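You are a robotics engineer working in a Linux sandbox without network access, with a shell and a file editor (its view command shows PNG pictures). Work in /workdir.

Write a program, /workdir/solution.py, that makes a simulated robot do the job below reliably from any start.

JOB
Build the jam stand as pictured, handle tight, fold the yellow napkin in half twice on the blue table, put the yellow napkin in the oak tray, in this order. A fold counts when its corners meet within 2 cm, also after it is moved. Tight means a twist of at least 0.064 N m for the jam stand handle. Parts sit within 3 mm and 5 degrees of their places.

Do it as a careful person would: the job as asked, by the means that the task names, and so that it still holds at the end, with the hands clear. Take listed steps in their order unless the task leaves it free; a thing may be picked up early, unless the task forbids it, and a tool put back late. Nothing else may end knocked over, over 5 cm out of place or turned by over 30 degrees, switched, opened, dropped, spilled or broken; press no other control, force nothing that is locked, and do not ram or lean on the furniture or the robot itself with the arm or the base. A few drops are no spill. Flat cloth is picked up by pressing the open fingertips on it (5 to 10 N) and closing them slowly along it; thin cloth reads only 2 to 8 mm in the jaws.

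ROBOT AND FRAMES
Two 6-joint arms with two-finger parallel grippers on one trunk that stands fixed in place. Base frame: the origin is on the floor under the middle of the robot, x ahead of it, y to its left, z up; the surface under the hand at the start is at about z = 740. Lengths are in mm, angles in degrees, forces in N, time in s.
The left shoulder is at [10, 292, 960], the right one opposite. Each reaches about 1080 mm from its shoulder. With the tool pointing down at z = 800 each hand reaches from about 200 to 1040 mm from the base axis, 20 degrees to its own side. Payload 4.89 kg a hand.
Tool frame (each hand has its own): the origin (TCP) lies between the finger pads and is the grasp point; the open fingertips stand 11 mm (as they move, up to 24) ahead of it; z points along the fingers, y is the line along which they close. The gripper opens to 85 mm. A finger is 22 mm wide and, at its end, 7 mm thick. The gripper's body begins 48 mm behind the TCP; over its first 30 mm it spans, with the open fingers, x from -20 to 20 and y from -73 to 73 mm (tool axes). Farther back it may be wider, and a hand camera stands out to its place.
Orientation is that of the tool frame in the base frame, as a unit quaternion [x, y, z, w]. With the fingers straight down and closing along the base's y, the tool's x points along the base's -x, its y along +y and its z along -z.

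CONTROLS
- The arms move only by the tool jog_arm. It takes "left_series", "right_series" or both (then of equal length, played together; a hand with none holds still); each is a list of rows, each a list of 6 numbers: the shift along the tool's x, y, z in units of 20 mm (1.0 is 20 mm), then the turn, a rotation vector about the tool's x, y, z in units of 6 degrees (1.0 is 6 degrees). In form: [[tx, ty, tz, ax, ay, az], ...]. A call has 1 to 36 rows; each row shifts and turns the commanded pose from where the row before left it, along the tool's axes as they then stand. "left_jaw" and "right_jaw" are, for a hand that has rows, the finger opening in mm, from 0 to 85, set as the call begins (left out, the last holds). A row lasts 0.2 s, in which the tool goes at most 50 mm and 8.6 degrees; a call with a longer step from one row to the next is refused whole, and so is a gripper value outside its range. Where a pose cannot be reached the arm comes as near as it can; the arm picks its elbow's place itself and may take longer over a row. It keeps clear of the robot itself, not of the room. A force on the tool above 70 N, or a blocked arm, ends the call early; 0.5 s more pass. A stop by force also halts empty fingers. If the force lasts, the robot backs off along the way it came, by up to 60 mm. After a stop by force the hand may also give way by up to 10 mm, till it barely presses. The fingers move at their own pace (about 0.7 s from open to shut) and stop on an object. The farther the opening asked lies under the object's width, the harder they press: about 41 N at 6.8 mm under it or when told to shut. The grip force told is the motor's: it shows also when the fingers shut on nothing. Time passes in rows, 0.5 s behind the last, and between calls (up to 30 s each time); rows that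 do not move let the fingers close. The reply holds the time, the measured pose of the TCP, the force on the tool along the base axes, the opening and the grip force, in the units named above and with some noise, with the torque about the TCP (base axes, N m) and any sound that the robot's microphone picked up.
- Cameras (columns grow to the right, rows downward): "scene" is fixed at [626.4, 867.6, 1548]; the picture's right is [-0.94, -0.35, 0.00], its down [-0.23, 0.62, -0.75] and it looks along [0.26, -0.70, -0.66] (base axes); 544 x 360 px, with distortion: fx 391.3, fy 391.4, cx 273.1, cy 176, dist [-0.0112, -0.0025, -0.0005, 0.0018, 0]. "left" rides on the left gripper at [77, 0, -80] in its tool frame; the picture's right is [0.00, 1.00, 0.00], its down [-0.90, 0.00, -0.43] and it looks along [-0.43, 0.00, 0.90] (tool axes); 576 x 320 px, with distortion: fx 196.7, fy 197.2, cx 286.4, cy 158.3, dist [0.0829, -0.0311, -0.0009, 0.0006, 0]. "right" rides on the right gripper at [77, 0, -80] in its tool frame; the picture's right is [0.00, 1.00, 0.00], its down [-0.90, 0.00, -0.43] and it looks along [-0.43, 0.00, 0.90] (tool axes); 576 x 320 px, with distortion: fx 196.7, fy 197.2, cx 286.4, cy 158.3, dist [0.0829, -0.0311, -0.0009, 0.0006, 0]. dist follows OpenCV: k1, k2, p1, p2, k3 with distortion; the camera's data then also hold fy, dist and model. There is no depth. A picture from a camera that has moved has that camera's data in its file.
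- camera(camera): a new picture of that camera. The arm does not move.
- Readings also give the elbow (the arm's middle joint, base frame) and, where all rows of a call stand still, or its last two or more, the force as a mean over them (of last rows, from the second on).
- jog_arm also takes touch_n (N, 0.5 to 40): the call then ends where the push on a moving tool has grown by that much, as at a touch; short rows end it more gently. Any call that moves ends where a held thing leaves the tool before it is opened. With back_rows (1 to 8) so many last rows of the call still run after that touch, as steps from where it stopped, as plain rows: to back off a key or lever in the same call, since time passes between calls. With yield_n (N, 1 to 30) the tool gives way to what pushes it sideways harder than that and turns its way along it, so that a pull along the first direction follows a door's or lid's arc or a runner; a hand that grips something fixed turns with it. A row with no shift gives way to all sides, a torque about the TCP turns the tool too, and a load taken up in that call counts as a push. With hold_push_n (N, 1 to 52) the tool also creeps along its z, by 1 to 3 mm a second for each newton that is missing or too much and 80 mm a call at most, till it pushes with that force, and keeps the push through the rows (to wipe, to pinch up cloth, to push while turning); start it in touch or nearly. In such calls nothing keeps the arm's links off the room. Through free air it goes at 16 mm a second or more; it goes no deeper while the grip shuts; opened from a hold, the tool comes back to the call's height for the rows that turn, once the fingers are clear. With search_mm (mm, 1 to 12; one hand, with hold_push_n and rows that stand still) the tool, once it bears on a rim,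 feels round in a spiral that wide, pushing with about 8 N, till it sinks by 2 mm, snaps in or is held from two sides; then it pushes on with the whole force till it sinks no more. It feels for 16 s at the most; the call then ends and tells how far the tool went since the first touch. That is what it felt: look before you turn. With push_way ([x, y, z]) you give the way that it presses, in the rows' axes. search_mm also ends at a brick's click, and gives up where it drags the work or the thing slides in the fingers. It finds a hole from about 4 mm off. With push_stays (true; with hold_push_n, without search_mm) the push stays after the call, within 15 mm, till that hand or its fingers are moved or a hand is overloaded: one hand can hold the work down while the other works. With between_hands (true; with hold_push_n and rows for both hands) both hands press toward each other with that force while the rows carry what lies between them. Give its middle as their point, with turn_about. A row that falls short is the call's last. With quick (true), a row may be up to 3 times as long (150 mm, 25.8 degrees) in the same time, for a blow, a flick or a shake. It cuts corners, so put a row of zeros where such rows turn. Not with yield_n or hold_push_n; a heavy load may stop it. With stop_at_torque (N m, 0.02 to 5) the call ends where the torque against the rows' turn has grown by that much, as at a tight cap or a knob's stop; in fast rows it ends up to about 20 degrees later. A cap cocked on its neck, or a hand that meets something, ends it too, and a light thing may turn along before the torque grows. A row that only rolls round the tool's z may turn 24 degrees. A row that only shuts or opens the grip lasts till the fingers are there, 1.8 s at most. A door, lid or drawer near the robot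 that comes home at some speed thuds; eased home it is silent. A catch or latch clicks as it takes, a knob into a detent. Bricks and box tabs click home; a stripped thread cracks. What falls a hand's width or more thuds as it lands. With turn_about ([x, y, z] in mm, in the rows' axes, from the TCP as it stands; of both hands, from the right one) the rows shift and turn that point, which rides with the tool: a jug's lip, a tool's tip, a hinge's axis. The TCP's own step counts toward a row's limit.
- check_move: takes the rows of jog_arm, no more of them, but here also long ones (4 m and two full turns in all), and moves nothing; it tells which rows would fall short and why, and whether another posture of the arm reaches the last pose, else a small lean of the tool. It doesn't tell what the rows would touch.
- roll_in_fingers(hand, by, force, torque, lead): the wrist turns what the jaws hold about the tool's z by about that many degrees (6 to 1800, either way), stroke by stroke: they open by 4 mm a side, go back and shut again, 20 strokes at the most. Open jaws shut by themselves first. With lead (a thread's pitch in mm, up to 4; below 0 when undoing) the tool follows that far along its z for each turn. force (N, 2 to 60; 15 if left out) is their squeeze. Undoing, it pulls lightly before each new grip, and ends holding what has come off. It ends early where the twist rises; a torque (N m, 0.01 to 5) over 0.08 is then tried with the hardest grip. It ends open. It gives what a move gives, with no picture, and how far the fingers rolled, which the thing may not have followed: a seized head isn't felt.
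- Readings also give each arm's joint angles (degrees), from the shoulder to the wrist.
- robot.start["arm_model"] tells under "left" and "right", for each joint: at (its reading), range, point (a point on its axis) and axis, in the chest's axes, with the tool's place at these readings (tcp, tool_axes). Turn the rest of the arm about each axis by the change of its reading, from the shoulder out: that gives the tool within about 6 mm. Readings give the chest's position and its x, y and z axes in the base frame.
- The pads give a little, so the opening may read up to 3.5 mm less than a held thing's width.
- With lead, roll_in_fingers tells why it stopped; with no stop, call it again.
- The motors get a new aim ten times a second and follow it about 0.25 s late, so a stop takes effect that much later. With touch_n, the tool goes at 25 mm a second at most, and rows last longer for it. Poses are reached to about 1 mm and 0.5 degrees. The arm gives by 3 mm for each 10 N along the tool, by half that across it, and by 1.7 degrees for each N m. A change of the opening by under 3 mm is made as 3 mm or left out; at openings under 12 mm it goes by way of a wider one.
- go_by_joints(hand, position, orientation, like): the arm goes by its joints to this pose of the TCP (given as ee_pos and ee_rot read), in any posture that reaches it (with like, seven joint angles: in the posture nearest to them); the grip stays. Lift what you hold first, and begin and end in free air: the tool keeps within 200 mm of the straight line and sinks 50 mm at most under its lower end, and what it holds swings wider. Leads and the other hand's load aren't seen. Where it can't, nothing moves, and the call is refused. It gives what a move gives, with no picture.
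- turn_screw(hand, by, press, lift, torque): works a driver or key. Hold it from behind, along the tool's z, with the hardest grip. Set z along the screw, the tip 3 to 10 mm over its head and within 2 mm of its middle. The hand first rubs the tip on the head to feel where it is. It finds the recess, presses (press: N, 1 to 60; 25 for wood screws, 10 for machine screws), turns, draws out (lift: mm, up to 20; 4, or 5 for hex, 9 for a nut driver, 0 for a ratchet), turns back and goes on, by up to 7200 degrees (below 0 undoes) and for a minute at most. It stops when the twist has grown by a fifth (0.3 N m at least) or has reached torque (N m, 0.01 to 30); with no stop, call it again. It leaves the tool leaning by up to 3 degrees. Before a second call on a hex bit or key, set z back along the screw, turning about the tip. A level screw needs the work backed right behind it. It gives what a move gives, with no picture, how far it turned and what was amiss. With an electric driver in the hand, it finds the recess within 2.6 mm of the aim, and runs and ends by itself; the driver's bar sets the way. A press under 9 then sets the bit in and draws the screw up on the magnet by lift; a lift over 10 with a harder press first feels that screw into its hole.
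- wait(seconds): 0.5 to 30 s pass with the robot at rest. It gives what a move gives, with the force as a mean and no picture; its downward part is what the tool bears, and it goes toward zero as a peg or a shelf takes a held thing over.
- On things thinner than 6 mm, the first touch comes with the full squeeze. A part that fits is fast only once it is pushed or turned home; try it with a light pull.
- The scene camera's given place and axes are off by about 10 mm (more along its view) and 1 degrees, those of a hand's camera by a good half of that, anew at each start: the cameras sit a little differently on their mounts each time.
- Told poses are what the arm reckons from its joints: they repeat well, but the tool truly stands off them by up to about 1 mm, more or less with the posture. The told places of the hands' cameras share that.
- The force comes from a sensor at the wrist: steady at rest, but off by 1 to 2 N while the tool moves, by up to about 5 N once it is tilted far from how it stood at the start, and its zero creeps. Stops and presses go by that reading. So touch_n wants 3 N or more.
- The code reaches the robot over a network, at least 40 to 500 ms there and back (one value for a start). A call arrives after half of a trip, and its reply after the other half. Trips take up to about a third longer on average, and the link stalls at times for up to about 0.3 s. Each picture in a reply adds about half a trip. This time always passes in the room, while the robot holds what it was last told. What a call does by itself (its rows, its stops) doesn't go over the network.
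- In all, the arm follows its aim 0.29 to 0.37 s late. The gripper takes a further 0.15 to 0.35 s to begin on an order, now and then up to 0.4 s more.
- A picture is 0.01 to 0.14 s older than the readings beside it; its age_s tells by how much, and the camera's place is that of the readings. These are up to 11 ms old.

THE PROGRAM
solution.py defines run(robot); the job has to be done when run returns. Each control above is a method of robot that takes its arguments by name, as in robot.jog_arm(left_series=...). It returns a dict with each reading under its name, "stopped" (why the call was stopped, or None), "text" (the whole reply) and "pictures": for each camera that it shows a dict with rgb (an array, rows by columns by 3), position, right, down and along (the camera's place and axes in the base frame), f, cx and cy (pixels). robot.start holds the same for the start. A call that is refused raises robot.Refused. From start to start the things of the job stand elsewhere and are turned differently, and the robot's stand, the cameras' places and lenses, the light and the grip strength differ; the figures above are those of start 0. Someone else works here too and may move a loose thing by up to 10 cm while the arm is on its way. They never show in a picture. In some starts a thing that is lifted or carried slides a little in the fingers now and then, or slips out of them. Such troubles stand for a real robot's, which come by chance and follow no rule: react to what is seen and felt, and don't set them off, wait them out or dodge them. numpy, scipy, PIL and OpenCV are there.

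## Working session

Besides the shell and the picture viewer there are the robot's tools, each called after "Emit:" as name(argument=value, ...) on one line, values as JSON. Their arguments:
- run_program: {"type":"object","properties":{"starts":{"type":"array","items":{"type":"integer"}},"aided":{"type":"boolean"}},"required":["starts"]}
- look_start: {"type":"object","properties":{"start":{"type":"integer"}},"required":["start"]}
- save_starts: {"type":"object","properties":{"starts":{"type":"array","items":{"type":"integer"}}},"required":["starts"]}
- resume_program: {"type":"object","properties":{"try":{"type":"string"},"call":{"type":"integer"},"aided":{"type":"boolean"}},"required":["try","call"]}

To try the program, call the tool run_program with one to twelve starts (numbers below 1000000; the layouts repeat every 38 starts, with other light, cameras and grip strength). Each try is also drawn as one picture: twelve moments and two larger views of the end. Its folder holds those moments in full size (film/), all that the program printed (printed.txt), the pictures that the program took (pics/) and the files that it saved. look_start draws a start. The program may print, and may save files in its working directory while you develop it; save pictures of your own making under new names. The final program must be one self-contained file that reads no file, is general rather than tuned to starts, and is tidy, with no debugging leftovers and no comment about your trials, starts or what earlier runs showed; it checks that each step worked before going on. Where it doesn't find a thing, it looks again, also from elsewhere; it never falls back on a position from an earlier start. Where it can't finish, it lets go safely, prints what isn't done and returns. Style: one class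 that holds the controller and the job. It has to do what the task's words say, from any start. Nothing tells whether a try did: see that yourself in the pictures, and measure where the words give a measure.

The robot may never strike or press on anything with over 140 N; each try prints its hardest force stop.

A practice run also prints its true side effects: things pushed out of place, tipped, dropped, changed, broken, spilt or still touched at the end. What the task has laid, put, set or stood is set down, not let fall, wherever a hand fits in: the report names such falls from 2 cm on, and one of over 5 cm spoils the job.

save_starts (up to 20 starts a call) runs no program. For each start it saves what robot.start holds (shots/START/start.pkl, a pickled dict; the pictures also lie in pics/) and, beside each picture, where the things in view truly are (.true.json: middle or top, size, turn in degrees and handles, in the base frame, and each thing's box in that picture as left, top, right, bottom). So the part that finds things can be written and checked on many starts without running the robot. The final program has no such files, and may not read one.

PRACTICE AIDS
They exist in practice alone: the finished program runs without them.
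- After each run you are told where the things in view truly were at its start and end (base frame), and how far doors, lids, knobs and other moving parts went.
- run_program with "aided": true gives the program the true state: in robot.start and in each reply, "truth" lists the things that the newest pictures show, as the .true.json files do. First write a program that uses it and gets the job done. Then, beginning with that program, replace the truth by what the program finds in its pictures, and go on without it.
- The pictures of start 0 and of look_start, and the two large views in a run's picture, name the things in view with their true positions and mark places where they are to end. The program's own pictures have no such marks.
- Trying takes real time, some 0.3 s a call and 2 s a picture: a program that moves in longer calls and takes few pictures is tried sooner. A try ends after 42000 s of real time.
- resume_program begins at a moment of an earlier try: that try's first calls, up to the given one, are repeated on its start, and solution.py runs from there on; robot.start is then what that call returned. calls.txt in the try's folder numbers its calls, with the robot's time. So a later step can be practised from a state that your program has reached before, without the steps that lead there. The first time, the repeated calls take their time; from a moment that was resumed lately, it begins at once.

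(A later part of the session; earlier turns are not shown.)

Emit:
run_program(starts=[3048,3049,3050,3051,3052,3053,3054,3055,3056,3057,3058,3059])

```text
start 3048: the program ran to its end; ended at 525 s after 213 calls; force stops 0; side effects: none; picture: runs/053_start3048/film.png
truly, at the start (base frame, mm): jam stand base middle [673.0, -339.0, 755.0], turned -94.0 degrees; marmalade pot middle [803.0, -200.0, 770.0], turned -80.0 degrees; jam pot lid middle [854.0, -296.0, 754.0], turned -84.0 degrees; raspberry jam pot middle [774.0, -337.0, 770.0], turned -84.0 degrees; jam pot lid middle [942.0, -409.0, 754.0], turned -97.0 degrees; jam spoon middle [779.0, -446.0, 804.0], turned -89.0 degrees; jam spoon middle [831.0, -445.0, 804.0], turned -89.0 degrees; jam stand handle middle [963.0, -209.0, 751.0], turned 178.0 degrees; yellow napkin middle [835.0, 25.0, 741.0], its own corners [[637.0, 177.0, 741.0], [679.0, -172.0, 741.0], [1034.0, -129.0, 741.0], [991.0, 221.0, 741.0]], 99% lying open; blue table top [960.0, 20.0, 740.0], turned -90.0 degrees; napkin tray top [955.0, 385.0, 745.0], turned -91.0 degrees; oak tray middle [955.0, 385.0, 757.0], turned -91.0 degrees; spoon block middle [805.0, -446.0, 751.0], turned -89.0 degrees
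truly, at the end (base frame, mm): jam stand base middle [674.0, -338.0, 755.0], turned -94.0 degrees; marmalade pot middle [678.0, -284.0, 783.0], turned -130.0 degrees; jam pot lid middle [679.0, -284.0, 821.0], turned -133.0 degrees; raspberry jam pot middle [671.0, -392.0, 783.0], turned -37.0 degrees; jam pot lid middle [671.0, -391.0, 821.0], turned -56.0 degrees; jam spoon middle [706.0, -340.0, 804.0], turned -94.0 degrees; jam spoon middle [642.0, -336.0, 804.0], turned -94.0 degrees; jam stand handle middle [674.0, -338.0, 820.0], turned -28.0 degrees; yellow napkin middle [959.0, 386.0, 748.0], its own corners [[1037.0, 476.0, 747.0], [1036.0, 475.0, 748.0], [1038.0, 476.0, 749.0], [1038.0, 476.0, 746.0]], 26% lying open; blue table top [960.0, 20.0, 740.0], turned -90.0 degrees; napkin tray top [955.0, 385.0, 745.0], turned -91.0 degrees; spoon block middle [805.0, -446.0, 751.0], turned -89.0 degrees
The jam stand is built, and the napkin lies folded in the tray.

start 3049: the program ran to its end; ended at 525 s after 216 calls; force stops 0; side effects: none; picture: runs/053_start3049/film.png
truly, at the start (base frame, mm): jam stand base middle [688.0, -317.0, 755.0], turned -90.0 degrees; marmalade pot middle [800.0, -236.0, 770.0], turned -76.0 degrees; jam pot lid middle [909.0, -254.0, 754.0], turned -107.0 degrees; raspberry jam pot middle [785.0, -315.0, 770.0], turned -88.0 degrees; jam pot lid middle [960.0, -398.0, 754.0], turned -76.0 degrees; jam spoon middle [840.0, -456.0, 804.0], turned -66.0 degrees; jam spoon middle [887.0, -434.0, 804.0], turned -66.0 degrees; jam stand handle middle [999.0, -230.0, 751.0], turned 164.0 degrees; yellow napkin middle [835.0, 25.0, 741.0], its own corners [[637.0, 177.0, 741.0], [679.0, -172.0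, 741.0], [1034.0, -129.0, 741.0], [991.0, 221.0, 741.0]], 99% lying open; blue table top [960.0, 20.0, 740.0], turned -90.0 degrees; napkin tray top [879.0, 431.0, 745.0], turned -68.0 degrees; spoon block middle [863.0, -445.0, 751.0], turned -66.0 degrees; oak tray middle [879.0, 431.0, 757.0], turned -68.0 degrees
truly, at the end (base frame, mm): jam stand base middle [688.0, -317.0, 755.0], turned -90.0 degrees; marmalade pot middle [689.0, -264.0, 783.0], turned -106.0 degrees; jam pot lid middle [689.0, -264.0, 821.0], turned -152.0 degrees; raspberry jam pot middle [688.0, -371.0, 783.0], turned -44.0 degrees; jam pot lid middle [688.0, -371.0, 821.0], turned 29.0 degrees; jam spoon middle [719.0, -317.0, 804.0], turned -90.0 degrees; jam spoon middle [656.0, -317.0, 804.0], turned -90.0 degrees; jam stand handle middle [688.0, -317.0, 820.0], turned -29.0 degrees; yellow napkin middle [874.0, 436.0, 747.0], its own corners [[931.0, 545.0, 746.0], [923.0, 543.0, 748.0], [923.0, 543.0, 749.0], [930.0, 546.0, 746.0]], 26% lying open; blue table top [960.0, 20.0, 740.0], turned -90.0 degrees; napkin tray top [879.0, 431.0, 745.0], turned -68.0 degrees; spoon block middle [863.0, -445.0, 751.0], turned -66.0 degrees; oak tray middle [879.0, 431.0, 757.0], turned -68.0 degrees
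The jam stand is built, and the napkin lies folded in the tray.

start 3050: the program ran to its end; ended at 510 s after 220 calls; force stops 0; side effects: none; picture: runs/053_start3050/film.png
truly, at the start (base frame, mm): jam stand base middle [682.0, -292.0, 755.0], turned -88.0 degrees; marmalade pot middle [782.0, -214.0, 770.0], turned -79.0 degrees; jam pot lid middle [950.0, -184.0, 754.0], turned -116.0 degrees; raspberry jam pot middle [799.0, -340.0, 770.0], turned -79.0 degrees; jam pot lid middle [893.0, -285.0, 754.0], turned -55.0 degrees; jam spoon middle [725.0, -443.0, 804.0], turned -94.0 degrees; jam spoon middle [777.0, -446.0, 804.0], turned -94.0 degrees; jam stand handle middle [980.0, -304.0, 751.0], turned 172.0 degrees; yellow napkin middle [835.0, 25.0, 741.0], its own corners [[637.0, 177.0, 741.0], [679.0, -172.0, 741.0], [1034.0, -129.0, 741.0], [991.0, 221.0, 741.0]], 99% lying open; blue table top [960.0, 20.0, 740.0], turned -90.0 degrees; napkin tray top [856.0, 398.0, 745.0], turned -106.0 degrees; spoon block middle [751.0, -445.0, 751.0], turned -94.0 degrees; oak tray middle [856.0, 398.0, 757.0], turned -106.0 degrees
truly, at the end (base frame, mm): jam stand base middle [682.0, -293.0, 755.0], turned -88.0 degrees; marmalade pot middle [681.0, -240.0, 783.0], turned -122.0 degrees; jam pot lid middle [685.0, -346.0, 821.0], turned -69.0 degrees; raspberry jam pot middle [685.0, -347.0, 783.0], turned -31.0 degrees; jam pot lid middle [680.0, -240.0, 821.0], turned -99.0 degrees; jam spoon middle [714.0, -291.0, 804.0], turned -88.0 degrees; jam spoon middle [650.0, -294.0, 804.0], turned -88.0 degrees; jam stand handle middle [682.0, -293.0, 820.0], turned -30.0 degrees; yellow napkin middle [855.0, 401.0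, 747.0], its own corners [[965.0, 456.0, 747.0], [959.0, 458.0, 748.0], [959.0, 458.0, 749.0], [965.0, 458.0, 746.0]], 26% lying open; blue table top [960.0, 20.0, 740.0], turned -90.0 degrees; napkin tray top [856.0, 398.0, 745.0], turned -106.0 degrees; spoon block middle [751.0, -445.0, 751.0], turned -94.0 degrees; oak tray middle [856.0, 398.0, 757.0], turned -106.0 degrees
The jam stand is built, and the napkin lies folded in the tray.

start 3051: the program ran to its end; ended at 555 s after 208 calls; force stops 0; side effects: none; picture: runs/053_start3051/film.png
truly, at the start (base frame, mm): jam stand base middle [690.0, -272.0, 755.0], turned -93.0 degrees; marmalade pot middle [802.0, -249.0, 770.0], turned -91.0 degrees; jam pot lid middle [879.0, -261.0, 754.0], turned -98.0 degrees; raspberry jam pot middle [794.0, -324.0, 770.0], turned -94.0 degrees; jam pot lid middle [919.0, -349.0, 754.0], turned -99.0 degrees; jam spoon middle [717.0, -423.0, 804.0], turned -80.0 degrees; jam spoon middle [768.0, -414.0, 804.0], turned -80.0 degrees; jam stand handle middle [952.0, -220.0, 751.0], turned -175.0 degrees; yellow napkin middle [835.0, 25.0, 741.0], its own corners [[637.0, 177.0, 741.0], [679.0, -172.0, 741.0], [1034.0, -129.0, 741.0], [991.0, 221.0, 741.0]], 99% lying open; blue table top [960.0, 20.0, 740.0], turned -90.0 degrees; napkin tray top [847.0, 379.0, 745.0], turned -83.0 degrees; spoon block middle [743.0, -419.0, 751.0], turned -80.0 degrees; oak tray middle [847.0, 379.0, 757.0], turned -83.0 degrees
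truly, at the end (base frame, mm): jam stand base middle [690.0, -272.0, 755.0], turned -93.0 degrees; marmalade pot middle [693.0, -218.0, 783.0], turned -124.0 degrees; jam pot lid middle [694.0, -218.0, 821.0], turned -145.0 degrees; raspberry jam pot middle [687.0, -325.0, 783.0], turned -52.0 degrees; jam pot lid middle [687.0, -326.0, 821.0], turned -57.0 degrees; jam spoon middle [722.0, -274.0, 804.0], turned -93.0 degrees; jam spoon middle [658.0, -270.0, 804.0], turned -93.0 degrees; jam stand handle middle [690.0, -272.0, 820.0], turned -29.0 degrees; yellow napkin middle [841.0, 383.0, 748.0], its own corners [[925.0, 471.0, 746.0], [919.0, 472.0, 747.0], [920.0, 470.0, 748.0], [924.0, 471.0, 746.0]], 25% lying open; blue table top [960.0, 20.0, 740.0], turned -90.0 degrees; napkin tray top [847.0, 379.0, 745.0], turned -83.0 degrees; spoon block middle [743.0, -419.0, 751.0], turned -80.0 degrees; oak tray middle [847.0, 379.0, 757.0], turned -83.0 degrees
The jam stand is built, and the napkin lies folded in the tray.

start 3052: the program ran to its end; ended at 607 s after 207 calls; force stops 0; side effects: none; picture: runs/053_start3052/film.png
truly, at the start (base frame, mm): jam stand base middle [687.0, -274.0, 755.0], turned -83.0 degrees; marmalade pot middle [873.0, -192.0, 770.0], turned -100.0 degrees; jam pot lid middle [903.0, -271.0, 754.0], turned -91.0 degrees; raspberry jam pot middle [807.0, -308.0, 770.0], turned -94.0 degrees; jam pot lid middle [969.0, -360.0, 754.0], turned -81.0 degrees; jam spoon middle [740.0, -436.0, 804.0], turned -104.0 degrees; jam spoon middle [790.0, -449.0, 804.0], turned -104.0 degrees; jam stand handle middle [1005.0, -213.0, 751.0], turned -174.0 degrees; yellow napkin middle [835.0, 25.0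, 741.0], its own corners [[637.0, 177.0, 741.0], [679.0, -172.0, 741.0], [1034.0, -129.0, 741.0], [991.0, 221.0, 741.0]], 99% lying open; blue table top [960.0, 20.0, 740.0], turned -90.0 degrees; napkin tray top [804.0, 416.0, 745.0], turned -78.0 degrees; spoon block middle [765.0, -443.0, 751.0], turned -104.0 degrees
truly, at the end (base frame, mm): jam stand base middle [687.0, -274.0, 755.0], turned -83.0 degrees; marmalade pot middle [681.0, -221.0, 783.0], turned -138.0 degrees; jam pot lid middle [681.0, -222.0, 821.0], turned -129.0 degrees; raspberry jam pot middle [693.0, -327.0, 783.0], turned -42.0 degrees; jam pot lid middle [693.0, -326.0, 821.0], turned -12.0 degrees; jam spoon middle [719.0, -270.0, 804.0], turned -83.0 degrees; jam spoon middle [656.0, -277.0, 804.0], turned -83.0 degrees; jam stand handle middle [687.0, -274.0, 820.0], turned -35.0 degrees; yellow napkin middle [799.0, 415.0, 747.0], its own corners [[870.0, 514.0, 747.0], [864.0, 512.0, 748.0], [864.0, 513.0, 749.0], [870.0, 515.0, 746.0]], 26% lying open; blue table top [960.0, 20.0, 740.0], turned -90.0 degrees; napkin tray top [804.0, 416.0, 745.0], turned -78.0 degrees; spoon block middle [765.0, -443.0, 751.0], turned -104.0 degrees; oak tray middle [804.0, 416.0, 757.0], turned -78.0 degrees
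The jam stand is built, and the napkin lies folded in the tray.

start 3053: the program ran to its end; ended at 562 s after 215 calls; force stops 0; side effects: none; picture: runs/053_start3053/film.png
truly, at the start (base frame, mm): jam stand base middle [686.0, -325.0, 755.0], turned -95.0 degrees; marmalade pot middle [821.0, -199.0, 770.0], turned -99.0 degrees; jam pot lid middle [911.0, -228.0, 754.0], turned -121.0 degrees; raspberry jam pot middle [796.0, -297.0, 770.0], turned -98.0 degrees; jam pot lid middle [928.0, -340.0, 754.0], turned -80.0 degrees; jam spoon middle [806.0, -471.0, 804.0], turned -80.0 degrees; jam spoon middle [857.0, -462.0, 804.0], turned -80.0 degrees; jam stand handle middle [1024.0, -253.0, 751.0], turned 174.0 degrees; yellow napkin middle [835.0, 25.0, 741.0], its own corners [[637.0, 177.0, 741.0], [679.0, -172.0, 741.0], [1034.0, -129.0, 741.0], [991.0, 221.0, 741.0]], 99% lying open; blue table top [960.0, 20.0, 740.0], turned -90.0 degrees; napkin tray top [826.0, 414.0, 745.0], turned -84.0 degrees; spoon block middle [832.0, -467.0, 751.0], turned -80.0 degrees
truly, at the end (base frame, mm): jam stand base middle [686.0, -326.0, 755.0], turned -95.0 degrees; marmalade pot middle [691.0, -273.0, 783.0], turned -148.0 degrees; jam pot lid middle [692.0, -273.0, 821.0], turned -171.0 degrees; raspberry jam pot middle [681.0, -379.0, 783.0], turned -58.0 degrees; jam pot lid middle [681.0, -379.0, 821.0], turned -40.0 degrees; jam spoon middle [718.0, -329.0, 804.0], turned -95.0 degrees; jam spoon middle [654.0, -323.0, 804.0], turned -96.0 degrees; jam stand handle middle [686.0, -326.0, 820.0], turned -34.0 degrees; yellow napkin middle [820.0, 417.0, 747.0], its own corners [[903.0, 509.0, 746.0], [893.0, 510.0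, 748.0], [894.0, 509.0, 749.0], [902.0, 509.0, 746.0]], 26% lying open; blue table top [960.0, 20.0, 740.0], turned -90.0 degrees; napkin tray top [826.0, 414.0, 745.0], turned -84.0 degrees; oak tray middle [826.0, 414.0, 757.0], turned -84.0 degrees; spoon block middle [832.0, -467.0, 751.0], turned -80.0 degrees
The jam stand is built, and the napkin lies folded in the tray.

start 3054: the program ran to its end; ended at 626 s after 234 calls; force stops 0; side effects: none; picture: runs/053_start3054/film.png
truly, at the start (base frame, mm): jam stand base middle [679.0, -344.0, 755.0], turned -82.0 degrees; marmalade pot middle [793.0, -217.0, 770.0], turned -98.0 degrees; jam pot lid middle [948.0, -251.0, 754.0], turned -58.0 degrees; raspberry jam pot middle [788.0, -316.0, 770.0], turned -92.0 degrees; jam pot lid middle [950.0, -341.0, 754.0], turned -105.0 degrees; jam spoon middle [873.0, -445.0, 804.0], turned -107.0 degrees; jam spoon middle [922.0, -460.0, 804.0], turned -107.0 degrees; jam stand handle middle [1070.0, -228.0, 751.0], turned -163.0 degrees; yellow napkin middle [835.0, 25.0, 741.0], its own corners [[637.0, 177.0, 741.0], [679.0, -172.0, 741.0], [1034.0, -129.0, 741.0], [991.0, 221.0, 741.0]], 99% lying open; blue table top [960.0, 20.0, 740.0], turned -90.0 degrees; napkin tray top [941.0, 431.0, 745.0], turned -82.0 degrees
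truly, at the end (base frame, mm): jam stand base middle [680.0, -344.0, 755.0], turned -83.0 degrees; marmalade pot middle [672.0, -292.0, 783.0], turned -135.0 degrees; jam pot lid middle [673.0, -292.0, 821.0], turned -96.0 degrees; raspberry jam pot middle [687.0, -398.0, 783.0], turned -39.0 degrees; jam pot lid middle [687.0, -397.0, 821.0], turned -20.0 degrees; jam spoon middle [711.0, -340.0, 804.0], turned -82.0 degrees; jam spoon middle [647.0, -349.0, 804.0], turned -82.0 degrees; jam stand handle middle [680.0, -344.0, 820.0], turned -17.0 degrees; yellow napkin middle [943.0, 434.0, 747.0], its own corners [[1015.0, 533.0, 747.0], [1005.0, 531.0, 747.0], [1007.0, 531.0, 749.0], [1015.0, 534.0, 746.0]], 26% lying open; blue table top [960.0, 20.0, 740.0], turned -90.0 degrees; napkin tray top [941.0, 431.0, 745.0], turned -82.0 degrees; spoon block middle [897.0, -453.0, 751.0], turned -107.0 degrees
The jam stand is built, and the napkin lies folded in the tray.

start 3055: the program ran to its end; ended at 546 s after 210 calls; force stops 0; side effects: none; picture: runs/053_start3055/film.png
truly, at the start (base frame, mm): jam stand base middle [682.0, -312.0, 755.0], turned -96.0 degrees; marmalade pot middle [802.0, -239.0, 770.0], turned -105.0 degrees; jam pot lid middle [896.0, -269.0, 754.0], turned -99.0 degrees; raspberry jam pot middle [788.0, -327.0, 770.0], turned -90.0 degrees; jam pot lid middle [889.0, -356.0, 754.0], turned -68.0 degrees; jam spoon middle [740.0, -459.0, 804.0], turned -78.0 degrees; jam spoon middle [791.0, -448.0, 804.0], turned -78.0 degrees; jam stand handle middle [1001.0, -247.0, 751.0], turned -144.0 degrees; yellow napkin middle [835.0, 25.0, 741.0], its own corners [[637.0, 177.0, 741.0], [679.0,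 -172.0, 741.0], [1034.0, -129.0, 741.0], [991.0, 221.0, 741.0]], 99% lying open; blue table top [960.0, 20.0, 740.0], turned -90.0 degrees; napkin tray top [900.0, 374.0, 745.0], turned -95.0 degrees; spoon block middle [766.0, -453.0, 751.0], turned -78.0 degrees
truly, at the end (base frame, mm): jam stand base middle [682.0, -311.0, 755.0], turned -96.0 degrees; marmalade pot middle [687.0, -259.0, 783.0], turned -156.0 degrees; jam pot lid middle [677.0, -364.0, 821.0], turned -60.0 degrees; raspberry jam pot middle [677.0, -364.0, 783.0], turned -50.0 degrees; jam pot lid middle [687.0, -259.0, 821.0], turned -118.0 degrees; jam spoon middle [714.0, -314.0, 804.0], turned -96.0 degrees; jam spoon middle [650.0, -308.0, 804.0], turned -96.0 degrees; jam stand handle middle [682.0, -311.0, 820.0], turned -47.0 degrees; yellow napkin middle [895.0, 374.0, 748.0], its own corners [[980.0, 458.0, 747.0], [984.0, 449.0, 748.0], [984.0, 450.0, 749.0], [981.0, 458.0, 746.0]], 25% lying open; blue table top [960.0, 20.0, 740.0], turned -90.0 degrees; napkin tray top [900.0, 374.0, 745.0], turned -95.0 degrees; spoon block middle [766.0, -453.0, 751.0], turned -78.0 degrees; oak tray middle [900.0, 374.0, 757.0], turned -95.0 degrees
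The jam stand is built, and the napkin lies folded in the tray.

start 3056: the program ran to its end; ended at 517 s after 206 calls; force stops 0; side effects: none; picture: runs/053_start3056/film.png
truly, at the start (base frame, mm): jam stand base middle [683.0, -274.0, 755.0], turned -93.0 degrees; marmalade pot middle [786.0, -234.0, 770.0], turned -109.0 degrees; jam pot lid middle [916.0, -218.0, 754.0], turned -70.0 degrees; raspberry jam pot middle [796.0, -322.0, 770.0], turned -83.0 degrees; jam pot lid middle [918.0, -398.0, 754.0], turned -77.0 degrees; jam spoon middle [718.0, -450.0, 804.0], turned -75.0 degrees; jam spoon middle [769.0, -437.0, 804.0], turned -75.0 degrees; jam stand handle middle [1022.0, -272.0, 751.0], turned -165.0 degrees; yellow napkin middle [835.0, 25.0, 741.0], its own corners [[637.0, 177.0, 741.0], [679.0, -172.0, 741.0], [1034.0, -129.0, 741.0], [991.0, 221.0, 741.0]], 99% lying open; blue table top [960.0, 20.0, 740.0], turned -90.0 degrees; napkin tray top [818.0, 412.0, 745.0], turned -97.0 degrees; spoon block middle [743.0, -443.0, 751.0], turned -75.0 degrees
truly, at the end (base frame, mm): jam stand base middle [682.0, -273.0, 755.0], turned -93.0 degrees; marmalade pot middle [685.0, -220.0, 783.0], turned -158.0 degrees; jam pot lid middle [684.0, -221.0, 821.0], turned -118.0 degrees; raspberry jam pot middle [680.0, -327.0, 783.0], turned -40.0 degrees; jam pot lid middle [680.0, -326.0, 821.0], turned -35.0 degrees; jam spoon middle [714.0, -275.0, 804.0], turned -92.0 degrees; jam spoon middle [650.0, -272.0, 804.0], turned -93.0 degrees; jam stand handle middle [682.0, -273.0, 820.0], turned -40.0 degrees; yellow napkin middle [816.0, 411.0, 748.0], its own corners [[912.0, 484.0, 747.0], [913.0, 482.0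, 747.0], [912.0, 482.0, 748.0], [913.0, 485.0, 746.0]], 26% lying open; blue table top [960.0, 20.0, 740.0], turned -90.0 degrees; napkin tray top [818.0, 412.0, 745.0], turned -97.0 degrees; spoon block middle [743.0, -443.0, 751.0], turned -75.0 degrees; oak tray middle [818.0, 412.0, 757.0], turned -97.0 degrees
The jam stand is built, and the napkin lies folded in the tray.

start 3057: the program ran to its end; ended at 544 s after 207 calls; force stops 0; side effects: none; picture: runs/053_start3057/film.png
truly, at the start (base frame, mm): jam stand base middle [681.0, -295.0, 755.0], turned -83.0 degrees; marmalade pot middle [801.0, -239.0, 770.0], turned -105.0 degrees; jam pot lid middle [886.0, -245.0, 754.0], turned -109.0 degrees; raspberry jam pot middle [789.0, -332.0, 770.0], turned -89.0 degrees; jam pot lid middle [891.0, -327.0, 754.0], turned -93.0 degrees; jam spoon middle [742.0, -435.0, 804.0], turned -99.0 degrees; jam spoon middle [794.0, -443.0, 804.0], turned -99.0 degrees; jam stand handle middle [1007.0, -294.0, 751.0], turned 160.0 degrees; yellow napkin middle [835.0, 25.0, 741.0], its own corners [[637.0, 177.0, 741.0], [679.0, -172.0, 741.0], [1034.0, -129.0, 741.0], [991.0, 221.0, 741.0]], 99% lying open; blue table top [960.0, 20.0, 740.0], turned -90.0 degrees; napkin tray top [917.0, 377.0, 745.0], turned -81.0 degrees; spoon block middle [768.0, -439.0, 751.0], turned -99.0 degrees; oak tray middle [917.0, 377.0, 757.0], turned -81.0 degrees
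truly, at the end (base frame, mm): jam stand base middle [681.0, -295.0, 755.0], turned -83.0 degrees; marmalade pot middle [674.0, -242.0, 783.0], turned -143.0 degrees; jam pot lid middle [674.0, -243.0, 821.0], turned -147.0 degrees; raspberry jam pot middle [687.0, -348.0, 783.0], turned -37.0 degrees; jam pot lid middle [687.0, -348.0, 821.0], turned -38.0 degrees; jam spoon middle [713.0, -291.0, 804.0], turned -83.0 degrees; jam spoon middle [649.0, -299.0, 804.0], turned -83.0 degrees; jam stand handle middle [681.0, -295.0, 820.0], turned -22.0 degrees; yellow napkin middle [914.0, 381.0, 747.0], its own corners [[988.0, 476.0, 746.0], [986.0, 474.0, 748.0], [985.0, 475.0, 748.0], [988.0, 477.0, 746.0]], 26% lying open; blue table top [960.0, 20.0, 740.0], turned -90.0 degrees; napkin tray top [917.0, 377.0, 745.0], turned -81.0 degrees; spoon block middle [768.0, -439.0, 751.0], turned -99.0 degrees; oak tray middle [917.0, 377.0, 757.0], turned -81.0 degrees
The jam stand is built, and the napkin lies folded in the tray.

start 3058: the program ran to its end; ended at 522 s after 196 calls; force stops 0; side effects: none; picture: runs/053_start3058/film.png
truly, at the start (base frame, mm): jam stand base middle [676.0, -293.0, 755.0], turned -97.0 degrees; marmalade pot middle [790.0, -244.0, 770.0], turned -105.0 degrees; jam pot lid middle [883.0, -211.0, 754.0], turned -63.0 degrees; raspberry jam pot middle [783.0, -337.0, 770.0], turned -78.0 degrees; jam pot lid middle [874.0, -348.0, 754.0], turned -112.0 degrees; jam spoon middle [866.0, -447.0, 804.0], turned -115.0 degrees; jam spoon middle [914.0, -469.0, 804.0], turned -115.0 degrees; jam stand handle middle [1001.0, -264.0, 751.0], turned -170.0 degrees; yellow napkin middle [835.0, 25.0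, 741.0], its own corners [[637.0, 177.0, 741.0], [679.0, -172.0, 741.0], [1034.0, -129.0, 741.0], [991.0, 221.0, 741.0]], 99% lying open; blue table top [960.0, 20.0, 740.0], turned -90.0 degrees; napkin tray top [861.0, 430.0, 745.0], turned -93.0 degrees; spoon block middle [890.0, -458.0, 751.0], turned -115.0 degrees
truly, at the end (base frame, mm): jam stand base middle [676.0, -292.0, 755.0], turned -97.0 degrees; marmalade pot middle [684.0, -239.0, 783.0], turned -157.0 degrees; jam pot lid middle [669.0, -345.0, 821.0], turned -25.0 degrees; raspberry jam pot middle [669.0, -346.0, 783.0], turned -41.0 degrees; jam pot lid middle [684.0, -239.0, 821.0], turned -166.0 degrees; jam spoon middle [707.0, -297.0, 804.0], turned -98.0 degrees; jam spoon middle [644.0, -289.0, 804.0], turned -97.0 degrees; jam stand handle middle [676.0, -292.0, 820.0], turned -39.0 degrees; yellow napkin middle [859.0, 430.0, 748.0], its own corners [[945.0, 513.0, 747.0], [948.0, 510.0, 750.0], [947.0, 509.0, 751.0], [943.0, 516.0, 746.0]], 25% lying open; blue table top [960.0, 20.0, 740.0], turned -90.0 degrees; napkin tray top [861.0, 430.0, 745.0], turned -93.0 degrees; oak tray middle [861.0, 430.0, 757.0], turned -93.0 degrees; spoon block middle [890.0, -458.0, 751.0], turned -115.0 degrees
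The jam stand is built, and the napkin lies folded in the tray.

start 3059: the program ran to its end; ended at 678 s after 243 calls; force stops 0; side effects: jam spoon2 on the floor; picture: runs/053_start3059/film.png
truly, at the start (base frame, mm): jam stand base middle [685.0, -310.0, 755.0], turned -93.0 degrees; marmalade pot middle [808.0, -201.0, 770.0], turned -82.0 degrees; jam pot lid middle [899.0, -193.0, 754.0], turned -97.0 degrees; raspberry jam pot middle [792.0, -282.0, 770.0], turned -101.0 degrees; jam pot lid middle [896.0, -359.0, 754.0], turned -92.0 degrees; jam spoon middle [768.0, -445.0, 804.0], turned -90.0 degrees; jam spoon middle [820.0, -445.0, 804.0], turned -90.0 degrees; jam stand handle middle [1000.0, -255.0, 751.0], turned -169.0 degrees; yellow napkin middle [835.0, 25.0, 741.0], its own corners [[637.0, 177.0, 741.0], [679.0, -172.0, 741.0], [1034.0, -129.0, 741.0], [991.0, 221.0, 741.0]], 99% lying open; blue table top [960.0, 20.0, 740.0], turned -90.0 degrees; napkin tray top [800.0, 400.0, 745.0], turned -114.0 degrees; oak tray middle [800.0, 400.0, 757.0], turned -114.0 degrees; spoon block middle [794.0, -445.0, 751.0], turned -90.0 degrees
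truly, at the end (base frame, mm): jam stand base middle [685.0, -309.0, 755.0], turned -93.0 degrees; marmalade pot middle [688.0, -256.0, 783.0], turned -120.0 degrees; jam pot lid middle [682.0, -361.0, 825.0], turned -48.0 degrees; raspberry jam pot middle [681.0, -362.0, 783.0], turned -59.0 degrees; jam pot lid middle [688.0, -257.0, 821.0], turned -140.0 degrees; jam spoon middle [716.0, -311.0, 804.0], turned -94.0 degrees; jam spoon middle [393.0, -49.0, 6.0], turned -173.0 degrees; jam stand handle middle [685.0, -309.0, 820.0], turned -36.0 degrees; yellow napkin middle [835.0, 25.0, 741.0], its own corners [[637.0, 177.0, 741.0], [679.0, -172.0, 741.0], [1034.0, -129.0, 741.0], [991.0, 221.0, 741.0]], 99% lying open; blue table top [960.0, 20.0, 740.0], turned -90.0 degrees; napkin tray top [800.0, 400.0, 745.0], turned -114.0 degrees; oak tray middle [800.0, 400.0, 757.0], turned -114.0 degrees; spoon block middle [794.0, -445.0, 751.0], turned -90.0 degrees
Not done: building the jam stand, the first fold, the second fold, laying the napkin in the tray (not found: spoon).
```

```bash
cd /workdir && cat runs/053_start3059/printed.txt; cut -c1-230 runs/053_start3059/calls.txt | sed -n 95,245p
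```

```text
Not done: building the jam stand, the first fold, the second fold, laying the napkin in the tray (not found: spoon).
95 287.5 s camera
96 292.0 s jog_arm
97 292.2 s camera
98 296.0 s jog_arm
99 298.0 s jog_arm
100 299.6 s jog_arm
101 305.7 s jog_arm
102 305.9 s camera
103 307.7 s jog_arm
104 309.8 s jog_arm
105 311.2 s jog_arm
106 313.0 s jog_arm
107 314.4 s jog_arm
108 316.4 s jog_arm
109 317.8 s jog_arm
110 319.9 s jog_arm
111 321.3 s jog_arm
112 323.5 s jog_arm
113 324.9 s jog_arm
114 327.0 s jog_arm
115 328.4 s jog_arm
116 330.5 s jog_arm
117 331.9 s jog_arm
118 334.0 s jog_arm
119 335.5 s jog_arm
120 337.5 s jog_arm
121 338.9 s jog_arm
122 341.1 s jog_arm
123 342.6 s jog_arm
124 344.6 s jog_arm
125 346.1 s jog_arm
126 348.1 s jog_arm
127 349.5 s jog_arm
128 351.4 s jog_arm
129 352.9 s jog_arm
130 355.0 s jog_arm
131 356.5 s jog_arm
132 358.6 s jog_arm
133 360.1 s jog_arm
134 362.2 s jog_arm
135 363.6 s jog_arm
136 365.7 s jog_arm
137 367.6 s jog_arm
138 369.4 s jog_arm
139 369.6 s camera
140 375.0 s jog_arm
141 375.2 s camera
142 378.6 s jog_arm
143 378.9 s camera
144 382.5 s jog_arm
145 382.7 s camera
146 386.5 s jog_arm
147 388.3 s jog_arm
148 389.9 s jog_arm
149 394.3 s jog_arm
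150 394.5 s camera
151 396.3 s jog_arm
152 400.0 s jog_arm
153 402.0 s jog_arm
154 403.8 s jog_arm
155 404.1 s camera
156 407.9 s jog_arm
157 408.1 s camera
158 411.6 s jog_arm
159 411.8 s camera
160 415.6 s jog_arm
161 415.9 s camera
162 419.6 s jog_arm
163 421.7 s jog_arm
164 423.3 s jog_arm
165 429.2 s jog_arm
166 431.0 s jog_arm
167 432.7 s jog_arm
168 433.9 s go_by_joints
169 438.0 s jog_arm
170 438.2 s camera
171 446.9 s jog_arm
172 447.1 s camera
173 453.0 s jog_arm
174 453.2 s camera
175 460.2 s jog_arm
176 460.4 s camera
177 467.0 s jog_arm
178 467.2 s camera
179 473.9 s jog_arm
180 474.1 s camera
181 478.4 s jog_arm
182 480.1 s jog_arm
183 482.7 s go_by_joints
184 486.8 s jog_arm
185 487.0 s camera
186 494.3 s jog_arm
187 494.5 s camera
188 501.8 s jog_arm
189 502.0 s camera
190 507.8 s jog_arm
191 507.9 s camera
192 514.0 s jog_arm
193 514.2 s camera
194 521.5 s jog_arm
195 521.7 s camera
196 526.9 s jog_arm
197 528.5 s jog_arm
198 530.7 s go_by_joints
199 534.3 s jog_arm
200 534.5 s camera
201 544.3 s jog_arm
202 544.5 s camera
203 550.6 s jog_arm
204 550.9 s camera
205 556.8 s jog_arm
206 557.0 s camera
207 563.4 s jog_arm
208 563.6 s camera
209 569.8 s jog_arm
210 570.0 s camera
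211 574.9 s jog_arm
212 576.5 s jog_arm
213 579.0 s go_by_joints
214 583.1 s jog_arm
215 583.3 s camera
216 591.6 s jog_arm
217 591.8 s camera
218 599.2 s jog_arm
219 599.4 s camera
220 606.5 s jog_arm
221 606.8 s camera
222 612.8 s jog_arm
223 613.0 s camera
224 618.8 s jog_arm
225 619.0 s camera
226 624.1 s jog_arm
227 625.8 s jog_arm
228 627.8 s go_by_joints
229 631.0 s jog_arm
230 631.2 s camera
231 639.9 s jog_arm
232 640.2 s camera
233 648.2 s jog_arm
234 648.4 s camera
235 655.0 s jog_arm
236 655.2 s camera
237 661.0 s jog_arm
238 661.2 s camera
239 668.4 s jog_arm
240 668.6 s camera
241 673.4 s jog_arm
242 675.1 s jog_arm
243 677.4 s go_by_joints
```

View /workdir/runs/053_start3059/film.png

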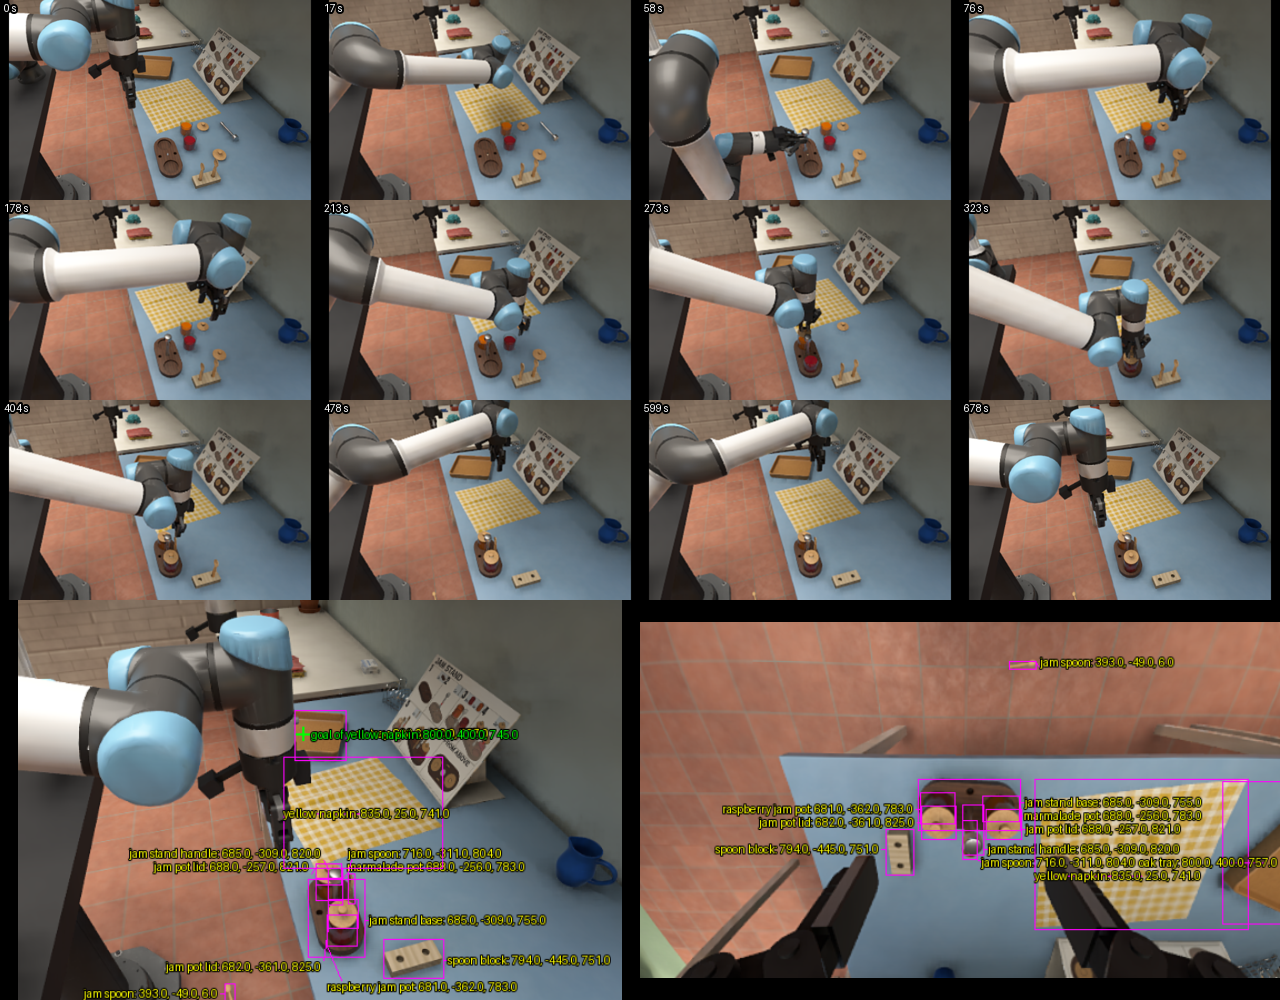

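```bash
cd /workdir && sed -n 420,760p solution.py
```

```text
                               size=(high - low) / 0.996, whole=(count[border] > 0).mean() > 0.97)

    def sightings(self, views, centre, z, search):
        """Directions, in each camera's axes, toward patches of the napkin's check that three views or more show."""
        points, half, tops, rows = self.grid(centre, 220, z, 1.0), 20, [], []
        for view in views:
            top, seen = self.sample(view, np.log((view.rgb[..., 2] + 20) / (view.rgb[..., 0] + 20)), points)
            rays = points - view.eye
            seen &= (rays @ view.axes[:, 2]) * np.linalg.norm(rays, axis=2) / -rays[..., 2] < 520
            tops.append((cv2.GaussianBlur(top, (0, 0), 1.5), seen))
        for i, j in np.mgrid[33:408:24, 33:408:24].reshape(2, -1).T:
            wide = np.s_[i - half - search:i + half + search + 1, j - half - search:j + half + search + 1]
            showing = [k for k, (_, seen) in enumerate(tops) if seen[wide].all()]
            if len(showing) < 3:
                continue
            patch, row = tops[showing[0]][0][i - half:i + half + 1, j - half:j + half + 1], np.zeros((len(views), 3))
            if patch.std() < 0.08:
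                continue
            for k in showing:
                score = cv2.matchTemplate(tops[k][0][wide], patch, cv2.TM_CCOEFF_NORMED)
                a, b = np.unravel_index(score.argmax(), score.shape)
                if score[a, b] > 0.8 and min(a, b) > 0 and max(a, b) < 2 * search:
                    fine = [(c[0] - c[2]) / (2 * (c[0] - 2 * c[1] + c[2]))
                            for c in (score[a - 1:a + 2, b], score[a, b - 1:b + 2])]
                    point = points[i, j] + np.r_[np.add((a, b), fine) - search, 0]
                    row[k] = unit((point - views[k].eye) @ views[k].axes)
            if row.any(1).sum() >= 3:
                rows.append(row)
        return np.array(rows)

    def solve_mounting(self, views, centre):
        """The camera's error at which the sightings of all views meet, or None if they don't."""
        def misses(error):
            for view in views:
                self.mount(view, error)
            eyes = np.array([view.eye for view in views])
            rays = np.einsum('kab,nkb->nka', np.array([view.axes for view in views]), sightings)
            across = (np.eye(3) - rays[..., None] * rays[..., None, :]) * used[..., None, None]
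            meet = np.linalg.solve(across.sum(1), np.einsum('nkab,kb->na', across, eyes)[..., None])[..., 0]
            return np.einsum('nkab,nkb->nka', across, meet[:, None] - eyes)[used], np.median(meet[:, 2])

        def dissent(error):
            for view in views:
                self.mount(view, error)
            share, count = self.from_above(views, 'cloth', self.grid(centre, 260, z, 6))
            return (share * (1 - share) * count).sum()

        z, tilts = TABLE + 1, np.arange(-3.75, 4, 0.75)
        error = min((np.array([0, 0, 0, a, b, 0]) for a in tilts for b in tilts), key=dissent)
        dissent(error)
        for search in (13, 5, 3):
            sightings = self.sightings(views, centre, z, search)
            if len(sightings) < 15:
                return None
            used = sightings.any(2)
            error = least_squares(lambda e: np.r_[misses(e)[0].ravel(), e / [6, 6, 6, 0.6, 0.6, 0.6]],
                                  error, loss='soft_l1', f_scale=0.5).x
            miss, z = misses(error)
        return error if np.median(np.linalg.norm(miss, axis=1)) < 0.4 and abs(z - TABLE) < 5 else None

    # ---- Moving ----

    def pose(self, hand):
        return np.array(self.reply[hand + '_ee_pos']), Rotation.from_quat(self.reply[hand + '_ee_rot']).as_matrix()

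    def width(self, hand):
        return self.reply[hand + '_width']

    def wrench(self, hand):
        return np.array([self.reply[hand + '_force'], self.reply[hand + '_torque']])

    @staticmethod
    def tip(opening):
        """How far the fingertips stand ahead of the TCP."""
        return np.interp(opening, [0, 20, 40, 60, 85], [24.5, 24, 22.5, 19, 11])

    def by_tips(self, point, R, opening=0):
        """The pose that puts the middle between the fingertips at a point."""
        return np.asarray(point, float) - self.tip(opening) * R[:, 2], R

    def send(self, control, hands, **arguments):
        """Calls a control and notes the poses from which the next rows start: those measured, less the arm's give."""
        try:
            self.reply = control(**arguments)
        except self.robot.Refused as refusal:
            raise self.Hitch(str(refusal))
        pressing = self.reply['stopped'] or 'touch_n' in arguments or 'hold_push_n' in arguments
        for hand in hands:
            p, R = self.pose(hand)
            load, way = (self.wrench(hand) - self.idle_wrench[hand])[0], p - self.aim[hand][0]
            if not pressing and (np.linalg.norm(load) < 6 or np.linalg.norm(way) > 20):
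                self.idle_wrench[hand] = self.wrench(hand)
            force, torque = self.wrench(hand) - self.idle_wrench[hand]
            self.aim[hand] = p - R @ (force @ R * GIVE), turn_by(-TWIST_GIVE * torque) @ R

    def jog(self, rows, jaw, **options):
        """Plays rows. Tells whether a touch that was asked for ended them; any other stop is a hitch."""
        for hand in rows:
            if jaw is not None:
                options[hand + '_jaw'] = jaw
        for first in range(0, max(map(len, rows.values())), 36):
            series = {hand + '_series': rows[hand][first:first + 36] for hand in rows}
            self.send(self.robot.jog_arm, rows, **series, **options)
            stop = self.reply['stopped']
            if stop and 'touch_n' in options and 'changed by as much' in stop:
                return True
            if stop:
                raise self.Hitch(stop)
        return False

    def move(self, ways, jaw=None, step=40.0, pause=0, **options):
        """Moves hands together along straight lines through their lists of poses, pausing so many rows at each."""
        rows, now = {hand: [] for hand in ways}, dict(self.aim)
        for poses in zip(*ways.values()):
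            legs = {}
            for hand, (p, R) in zip(ways, poses):
                start, S = now[hand]
                now[hand] = np.asarray(p, float), S if R is None else R
                legs[hand] = S, now[hand][0] - start, Rotation.from_matrix(S.T @ now[hand][1]).as_rotvec(degrees=True)
            count = 1 + int(max(max(np.linalg.norm(shift) / step, np.linalg.norm(turn) / 8)
                                for _, shift, turn in legs.values()))
            for hand, (S, shift, turn) in legs.items():
                for k in range(count):
                    R = S @ turn_by(turn * k / count)
                    rows[hand].append((np.r_[shift @ R / 20, turn / 6] / count).tolist())
                rows[hand] += [STILL] * pause
        if self.jog({hand: rows[hand] + [STILL] * (not pause) for hand in ways}, jaw, **options):
            return True
        for hand in ways:
            p, R = self.pose(hand)
            if np.linalg.norm(p - now[hand][0]) > 10 or askew(R, now[hand][1]) > 6:
                raise self.Hitch(f'the {hand} hand did not get to its aim')
        return False

    def go(self, hand, p, R=None, **options):
        return self.move({hand: [(p, R)]}, **options)

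    def stay(self, hands, jaw=None, rows=3, **options):
        self.jog({hand: [STILL] * rows for hand in hands}, jaw, **options)

    def joints(self, hand, p, R):
        """The six angles with which an arm takes a pose in its usual posture, or None."""
        model, joints = self.robot.start['arm_model'][hand], [0, 1, 3, 4, 5, 6]
        chest = np.array(self.robot.start['chest axes']).T
        p, R = (p - np.array(self.robot.start['chest position'])) @ chest, chest.T @ R
        home = np.array(model['at'])[joints]
        angles = home + (0, 0, 0, 0, 0, np.degrees(np.arctan2(R[0, 1] + R[1, 0], R[1, 1] - R[0, 0])))
        for _ in range(60):
            turn, shift, points, axes = np.eye(3), np.zeros(3), [], []
            for k, angle in zip(joints, angles - home):
                point, joint = np.array(model['point'][k]), spin(model['axis'][k], angle)
                points.append(turn @ point + shift)
                axes.append(turn @ unit(model['axis'][k]))
                turn, shift = turn @ joint, shift + turn @ (point - joint @ point)
            tcp, tool = turn @ model['tcp'] + shift, turn @ np.array(model['tool_axes']).T
            error = np.r_[(p - tcp) / 200, Rotation.from_matrix(R @ tool.T).as_rotvec()]
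            if abs(error).max() < 2e-3:
                return np.r_[angles[:5], wrap(angles[5], 360)]
            rates = np.vstack([np.cross(axes, tcp - points).T / 200, np.transpose(axes)])
            change = rates.T @ np.linalg.solve(rates @ rates.T + 1e-3 * np.eye(6), error)
            angles += np.degrees(change * min(1, 0.4 / abs(change).max()))
            angles[2] = max(angles[2], 2)
        return None

    def reaches(self, hand, p, R, bend=15):
        """Whether an arm can take a pose with its elbow still bent and its wrist clear of its stops."""
        angles = self.joints(hand, p, R)
        return (angles is not None and angles[2] > bend
                and -60 < angles[3] < 268 and 20 < angles[4] < 160 and abs(angles[5]) < 168)

    def room(self, poses, opening, but=None):
        """For each pose, the least gap between the hand, with what it holds, and the things on the table."""
        half, tip = opening / 2, self.tip(opening)
        finger = [(half + 2, tip - 9, 10), (half + 9, -8, 12), (half + 12, -30, 15), (half / 2 + 32, -55, 20)]
        wrist = [(0, 0, -68, 20), (0, 0, -100, 42), (0, 0, -135, 45), (0, 0, -190, 45), (80, 0, -95, 30)]
        balls = np.array([(0, side * y, z, radius) for side in (1, -1) for y, z, radius in finger] + wrist)
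        if self.held:
            corners = np.vstack(self.held_bodies(np.zeros(3), np.eye(3)))[::3]
            balls = np.vstack([balls, np.c_[corners, np.zeros(len(corners))]])
        posts = [(0, 0, 0, 0)]
        for name, place in self.things():
            if but is None or apart(place, but) > 8:
                for body in SHAPES[name].bodies:
                    low, high = body.min(0), body.max(0)
                    radius = (high - low)[:2].min() / 2
                    posts += [np.r_[shifted(place, np.r_[at, high[2]])[:3], radius]
                              for at in np.linspace(low[:2] + radius, high[:2] - radius, 5)]
        posts = np.array(posts)
        gaps = np.array([p + balls[:, :3] @ R.T for p, R in poses])[:, :, None] - posts[:, :3]
        aside = np.maximum(np.linalg.norm(gaps[..., :2], axis=3) - posts[:, 3], 0)
        return (np.hypot(aside, np.maximum(gaps[..., 2], 0)) - balls[:, 3, None]).min((1, 2))

    def drawn_in(self, hand, p, R, bend):
        """A position, or a nearer one if that is beyond the arm's reach."""
        nearer = (p - (back, 0, 0) for back in range(0, 120, 12))
        return next((point for point in nearer if self.reaches(hand, point, R, bend)), p)

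    def raised(self, hand, p, R, z):
        return p if p[2] >= z else self.drawn_in(hand, np.r_[p[:2], z], R, 10)

    def route(self, p, R, opening):
        """The lowest way of the right hand to a pose that passes everything: up, across or round, and down."""
        start, S = self.aim['right']
        roll, last = self.reply['right_joint angles'][6], self.joints('right', p, R)
        turns = [S, R]
        if last is not None and abs(last[5] - roll) > 140:
            turns.insert(1, rz(last[0] - (roll + last[5]) / 2) @ DOWN)
        blend = Slerp(np.linspace(0, 1, len(turns)), Rotation.from_matrix(turns))(np.linspace(0, 1, 26)).as_matrix()
        last_gap = np.clip(self.room([(p, R)], opening)[0] - 3, 5, 20)
        for z in np.arange(min(start[2], p[2], 1000), 1020, 12):
            a, b = self.raised('right', start, S, z), self.raised('right', p, R, z)
            halfway = self.drawn_in('right', (a + b) / 2, blend[13], 10 + askew(S, R) / 8)
            for detour in (0, 0.25, -0.25, 0.45, -0.45) if self.held else (0,):
                middle = halfway + detour * np.cross(UP, b - a)
                way = np.linspace([a, middle], [middle, b], 13, axis=1).reshape(-1, 3)
                gaps = np.minimum(last_gap + np.linalg.norm(way - p, axis=1) / 4, 20)
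                if (self.room(zip(way, blend), opening) > gaps).all() and (
                        not detour or (middle[:2] > (660, -540)).all() and self.reaches('right', middle, blend[13])):
                    return [(a, S), (middle, blend[13]), (b, R), (p, R)]
        return [(a, S), (halfway, blend[13]), (b, R), (p, R)]

    def travel(self, p, R, jaw=None):
        way = self.route(p, R, max(self.width('right'), jaw or 0))
        self.move({'right': way}, jaw, *((30, 2) if self.held else (40, 1)))

    def overlook(self, hand, point, distance, roll=0):
        """A pose whose camera has a point in the middle of the part of its picture that the fingers leave free."""
        for lean in range(-8, 40, 4):
            R = rx(roll) @ ry(-lean) @ DOWN
            p = np.asarray(point[:3], float) - R @ (CAMERA + distance * ry(-8)[:, 2])
            if self.reaches(hand, p, R, 25):
                break
        return p, R

    def park(self, hand):
        return [(np.array([580, SIDE[hand] * 330, 1040]), DOWN)]

    # ---- Knowing where things are ----

    def calibrate(self, hand):
        """Finds how a hand's camera truly sits, from six views of the napkin's check."""
        side, other = SIDE[hand], HANDS[hand == 'left']
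        self.move({other: self.park(other), hand: [((740, side * 60, 1000), DOWN)]}, jaw=85)
        for _ in range(3):
            views = [self.look(hand)]
            napkin = self.cloth(views, (830, 0))
            if napkin is None:
                self.go(hand, self.aim[hand][0] + (0, side * 150, 0))
                continue
            for offset, yaw, pitch in (((-115, 30, 120), 0, -25), ((-45, 70, 130), 75, -10), ((-85, 90, 180), 75, 15),
                                       ((-105, 50, 120), 0, 15), ((-75, 10, 140), -75, 25)):
                self.go(hand, napkin.centre + np.multiply(offset, (1, side, 1)), rz(-side * yaw) @ ry(pitch) @ DOWN)
                views.append(self.look(hand))
            self.go(hand, napkin.centre + (-95, side * 60, 260), DOWN)
            error = self.solve_mounting(views, napkin.centre)
            if error is not None:
                self.mounting[hand] = error
                return views
        raise self.Hitch(f'the {hand} camera could not be calibrated on the napkin')

    def things(self):
        """Shapes and places of all parts that are known to be on the table."""
        return [thing for name, places in self.loose.items() for place in places
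                for thing in [(name, place)] + self.riding(name, place)]

    def riding(self, name, place):
        return [(rider, shifted(place, offset)) for rider, offset in self.riders.get(name, ())]

    def lacking(self, part):
        """How many parts of a kind are neither known to be in a seat nor to be loose on the table."""
        seated = [name for riders in self.riders.values() for name, _ in riders]
        return PARTS[part] - seated.count(part) - sum(len(self.loose[form]) for form in FORMS[part])

    def held_bodies(self, p, R):
        return [p + (self.held.foot + body @ self.held.axes.T) @ R.T for body in SHAPES[self.held.name].bodies]

    def refine(self, view, name, guess, **options):
        """Fits a thing in a view, minding whatever may stand in front of it."""
        level = guess[2] + SHAPES[name].level
        others = [(other, place) for other, places in self.loose.items() if other != name for place in places]
        others += [rider for other, place in others + [(name, guess)] for rider in self.riding(other, place)]
        hidden = [body for other, place in others if other != name or apart(place, guess) > 12
                  for body in self.placed(SHAPES[other].bodies, place) if body[:, 2].max() > level + 8]
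        if self.held:
            hidden += self.held_bodies(*self.pose('right'))
        guesses = [guess]
        if name.startswith('lying'):
            guesses = [shifted(guess, (slide, 0, 0)) + (0, 0, 0, turn) for turn in (0, 180) for slide in (0, -8, 8)]
        elif name == 'spoon':
            guesses = [guess + (0, 0, 0, turn) for turn in range(0, 360, 45)]
        fits = [self.fit(view, name, start, hidden, **options) for start in guesses]
        place, sight, match = max(fits, key=lambda found: found[2])
        if name in ('lying marmalade', 'lying raspberry'):
            place[3] += 180 * self.foot_first(view, name, place)
        place[3] = wrap(place[3], SHAPES[name].period or 360)
        return place, sight, match

    def foot_first(self, view, name, place):
        """Whether a lying pot is the other way round: the empty glass above its jam shows by a faint tint."""
        this, other = (self.cover(view, self.placed(SHAPES[name].bodies, place + (0, 0, 0, turn))) & view.free
                       for turn in (0, 180))
        tints = [np.median(np.r_[view.contrasts['tint'][end], 0]) for end in (this & ~other, other & ~this)]
        return tints[1] > tints[0]

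    def search(self, view, name, centre, reach):
        """The things of a shape that a view shows clearly: how clearly, the shape and the place."""
        found, least = [], 0.55 if name == 'base' and self.riders['base'] else 1
        for guess, score in self.candidates(view, name, np.asarray(centre), reach):
            place, sight, match = self.refine(view, name, guess)
            if sight > 0.5 * least and match > 0.6 and score * match > 0.45 * least:
                found.append((score * match, name, place))
        return sorted(found, key=lambda thing: -thing[0])

    def note_seated(self, view, carrier, seat):
        """Counts a part as being in a seat of the base or the block if a view shows it there."""
        name, due = seat[0], shifted(self.loose[carrier][0], seat[1])
        place, sight, match = self.refine(view, name, due, play=(10, 10, 0, 10))
        clear, near = (0.42, 6) if name in ('handle', 'spoon') else (0.68, 4.5)
        if sight > 0.3 and match > clear and apart(place, due) < near:
            self.riders[carrier].append(seat)

    def note_loose(self, part, form, place):
        if self.lacking(part) and all(part not in other or apart(place, at) > 35 for other, at in self.things()):
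            self.loose[form].append(place)

    def note_perched(self, view, part):
        """Notes a pot or a lid that has fallen onto the stand. It may lean there, so it is told by its colour alone."""
        base = self.loose['base'][0]
        for place, score in self.candidates(view, part, base, 95, TABLE + RIMS[part]):
            x, y, _ = abs((place - base)[:3] @ rz(base[3]))
            if score > 0.55 and np.hypot(x, max(y - 46, 0)) < 48:
                self.note_loose(part, part, place)

    def find_more(self, view, part, centre):
        """Looks for what is lacking of a kind of part: in its seats, elsewhere on the stand and on the table.

        A pot or a lid only counts as seated where the hand has just set it.
        """
        for carrier, seats in SEATS.items():
            for seat in seats:
                vacant = seat[0] == part and self.loose[carrier] and seat not in self.riders[carrier]
```

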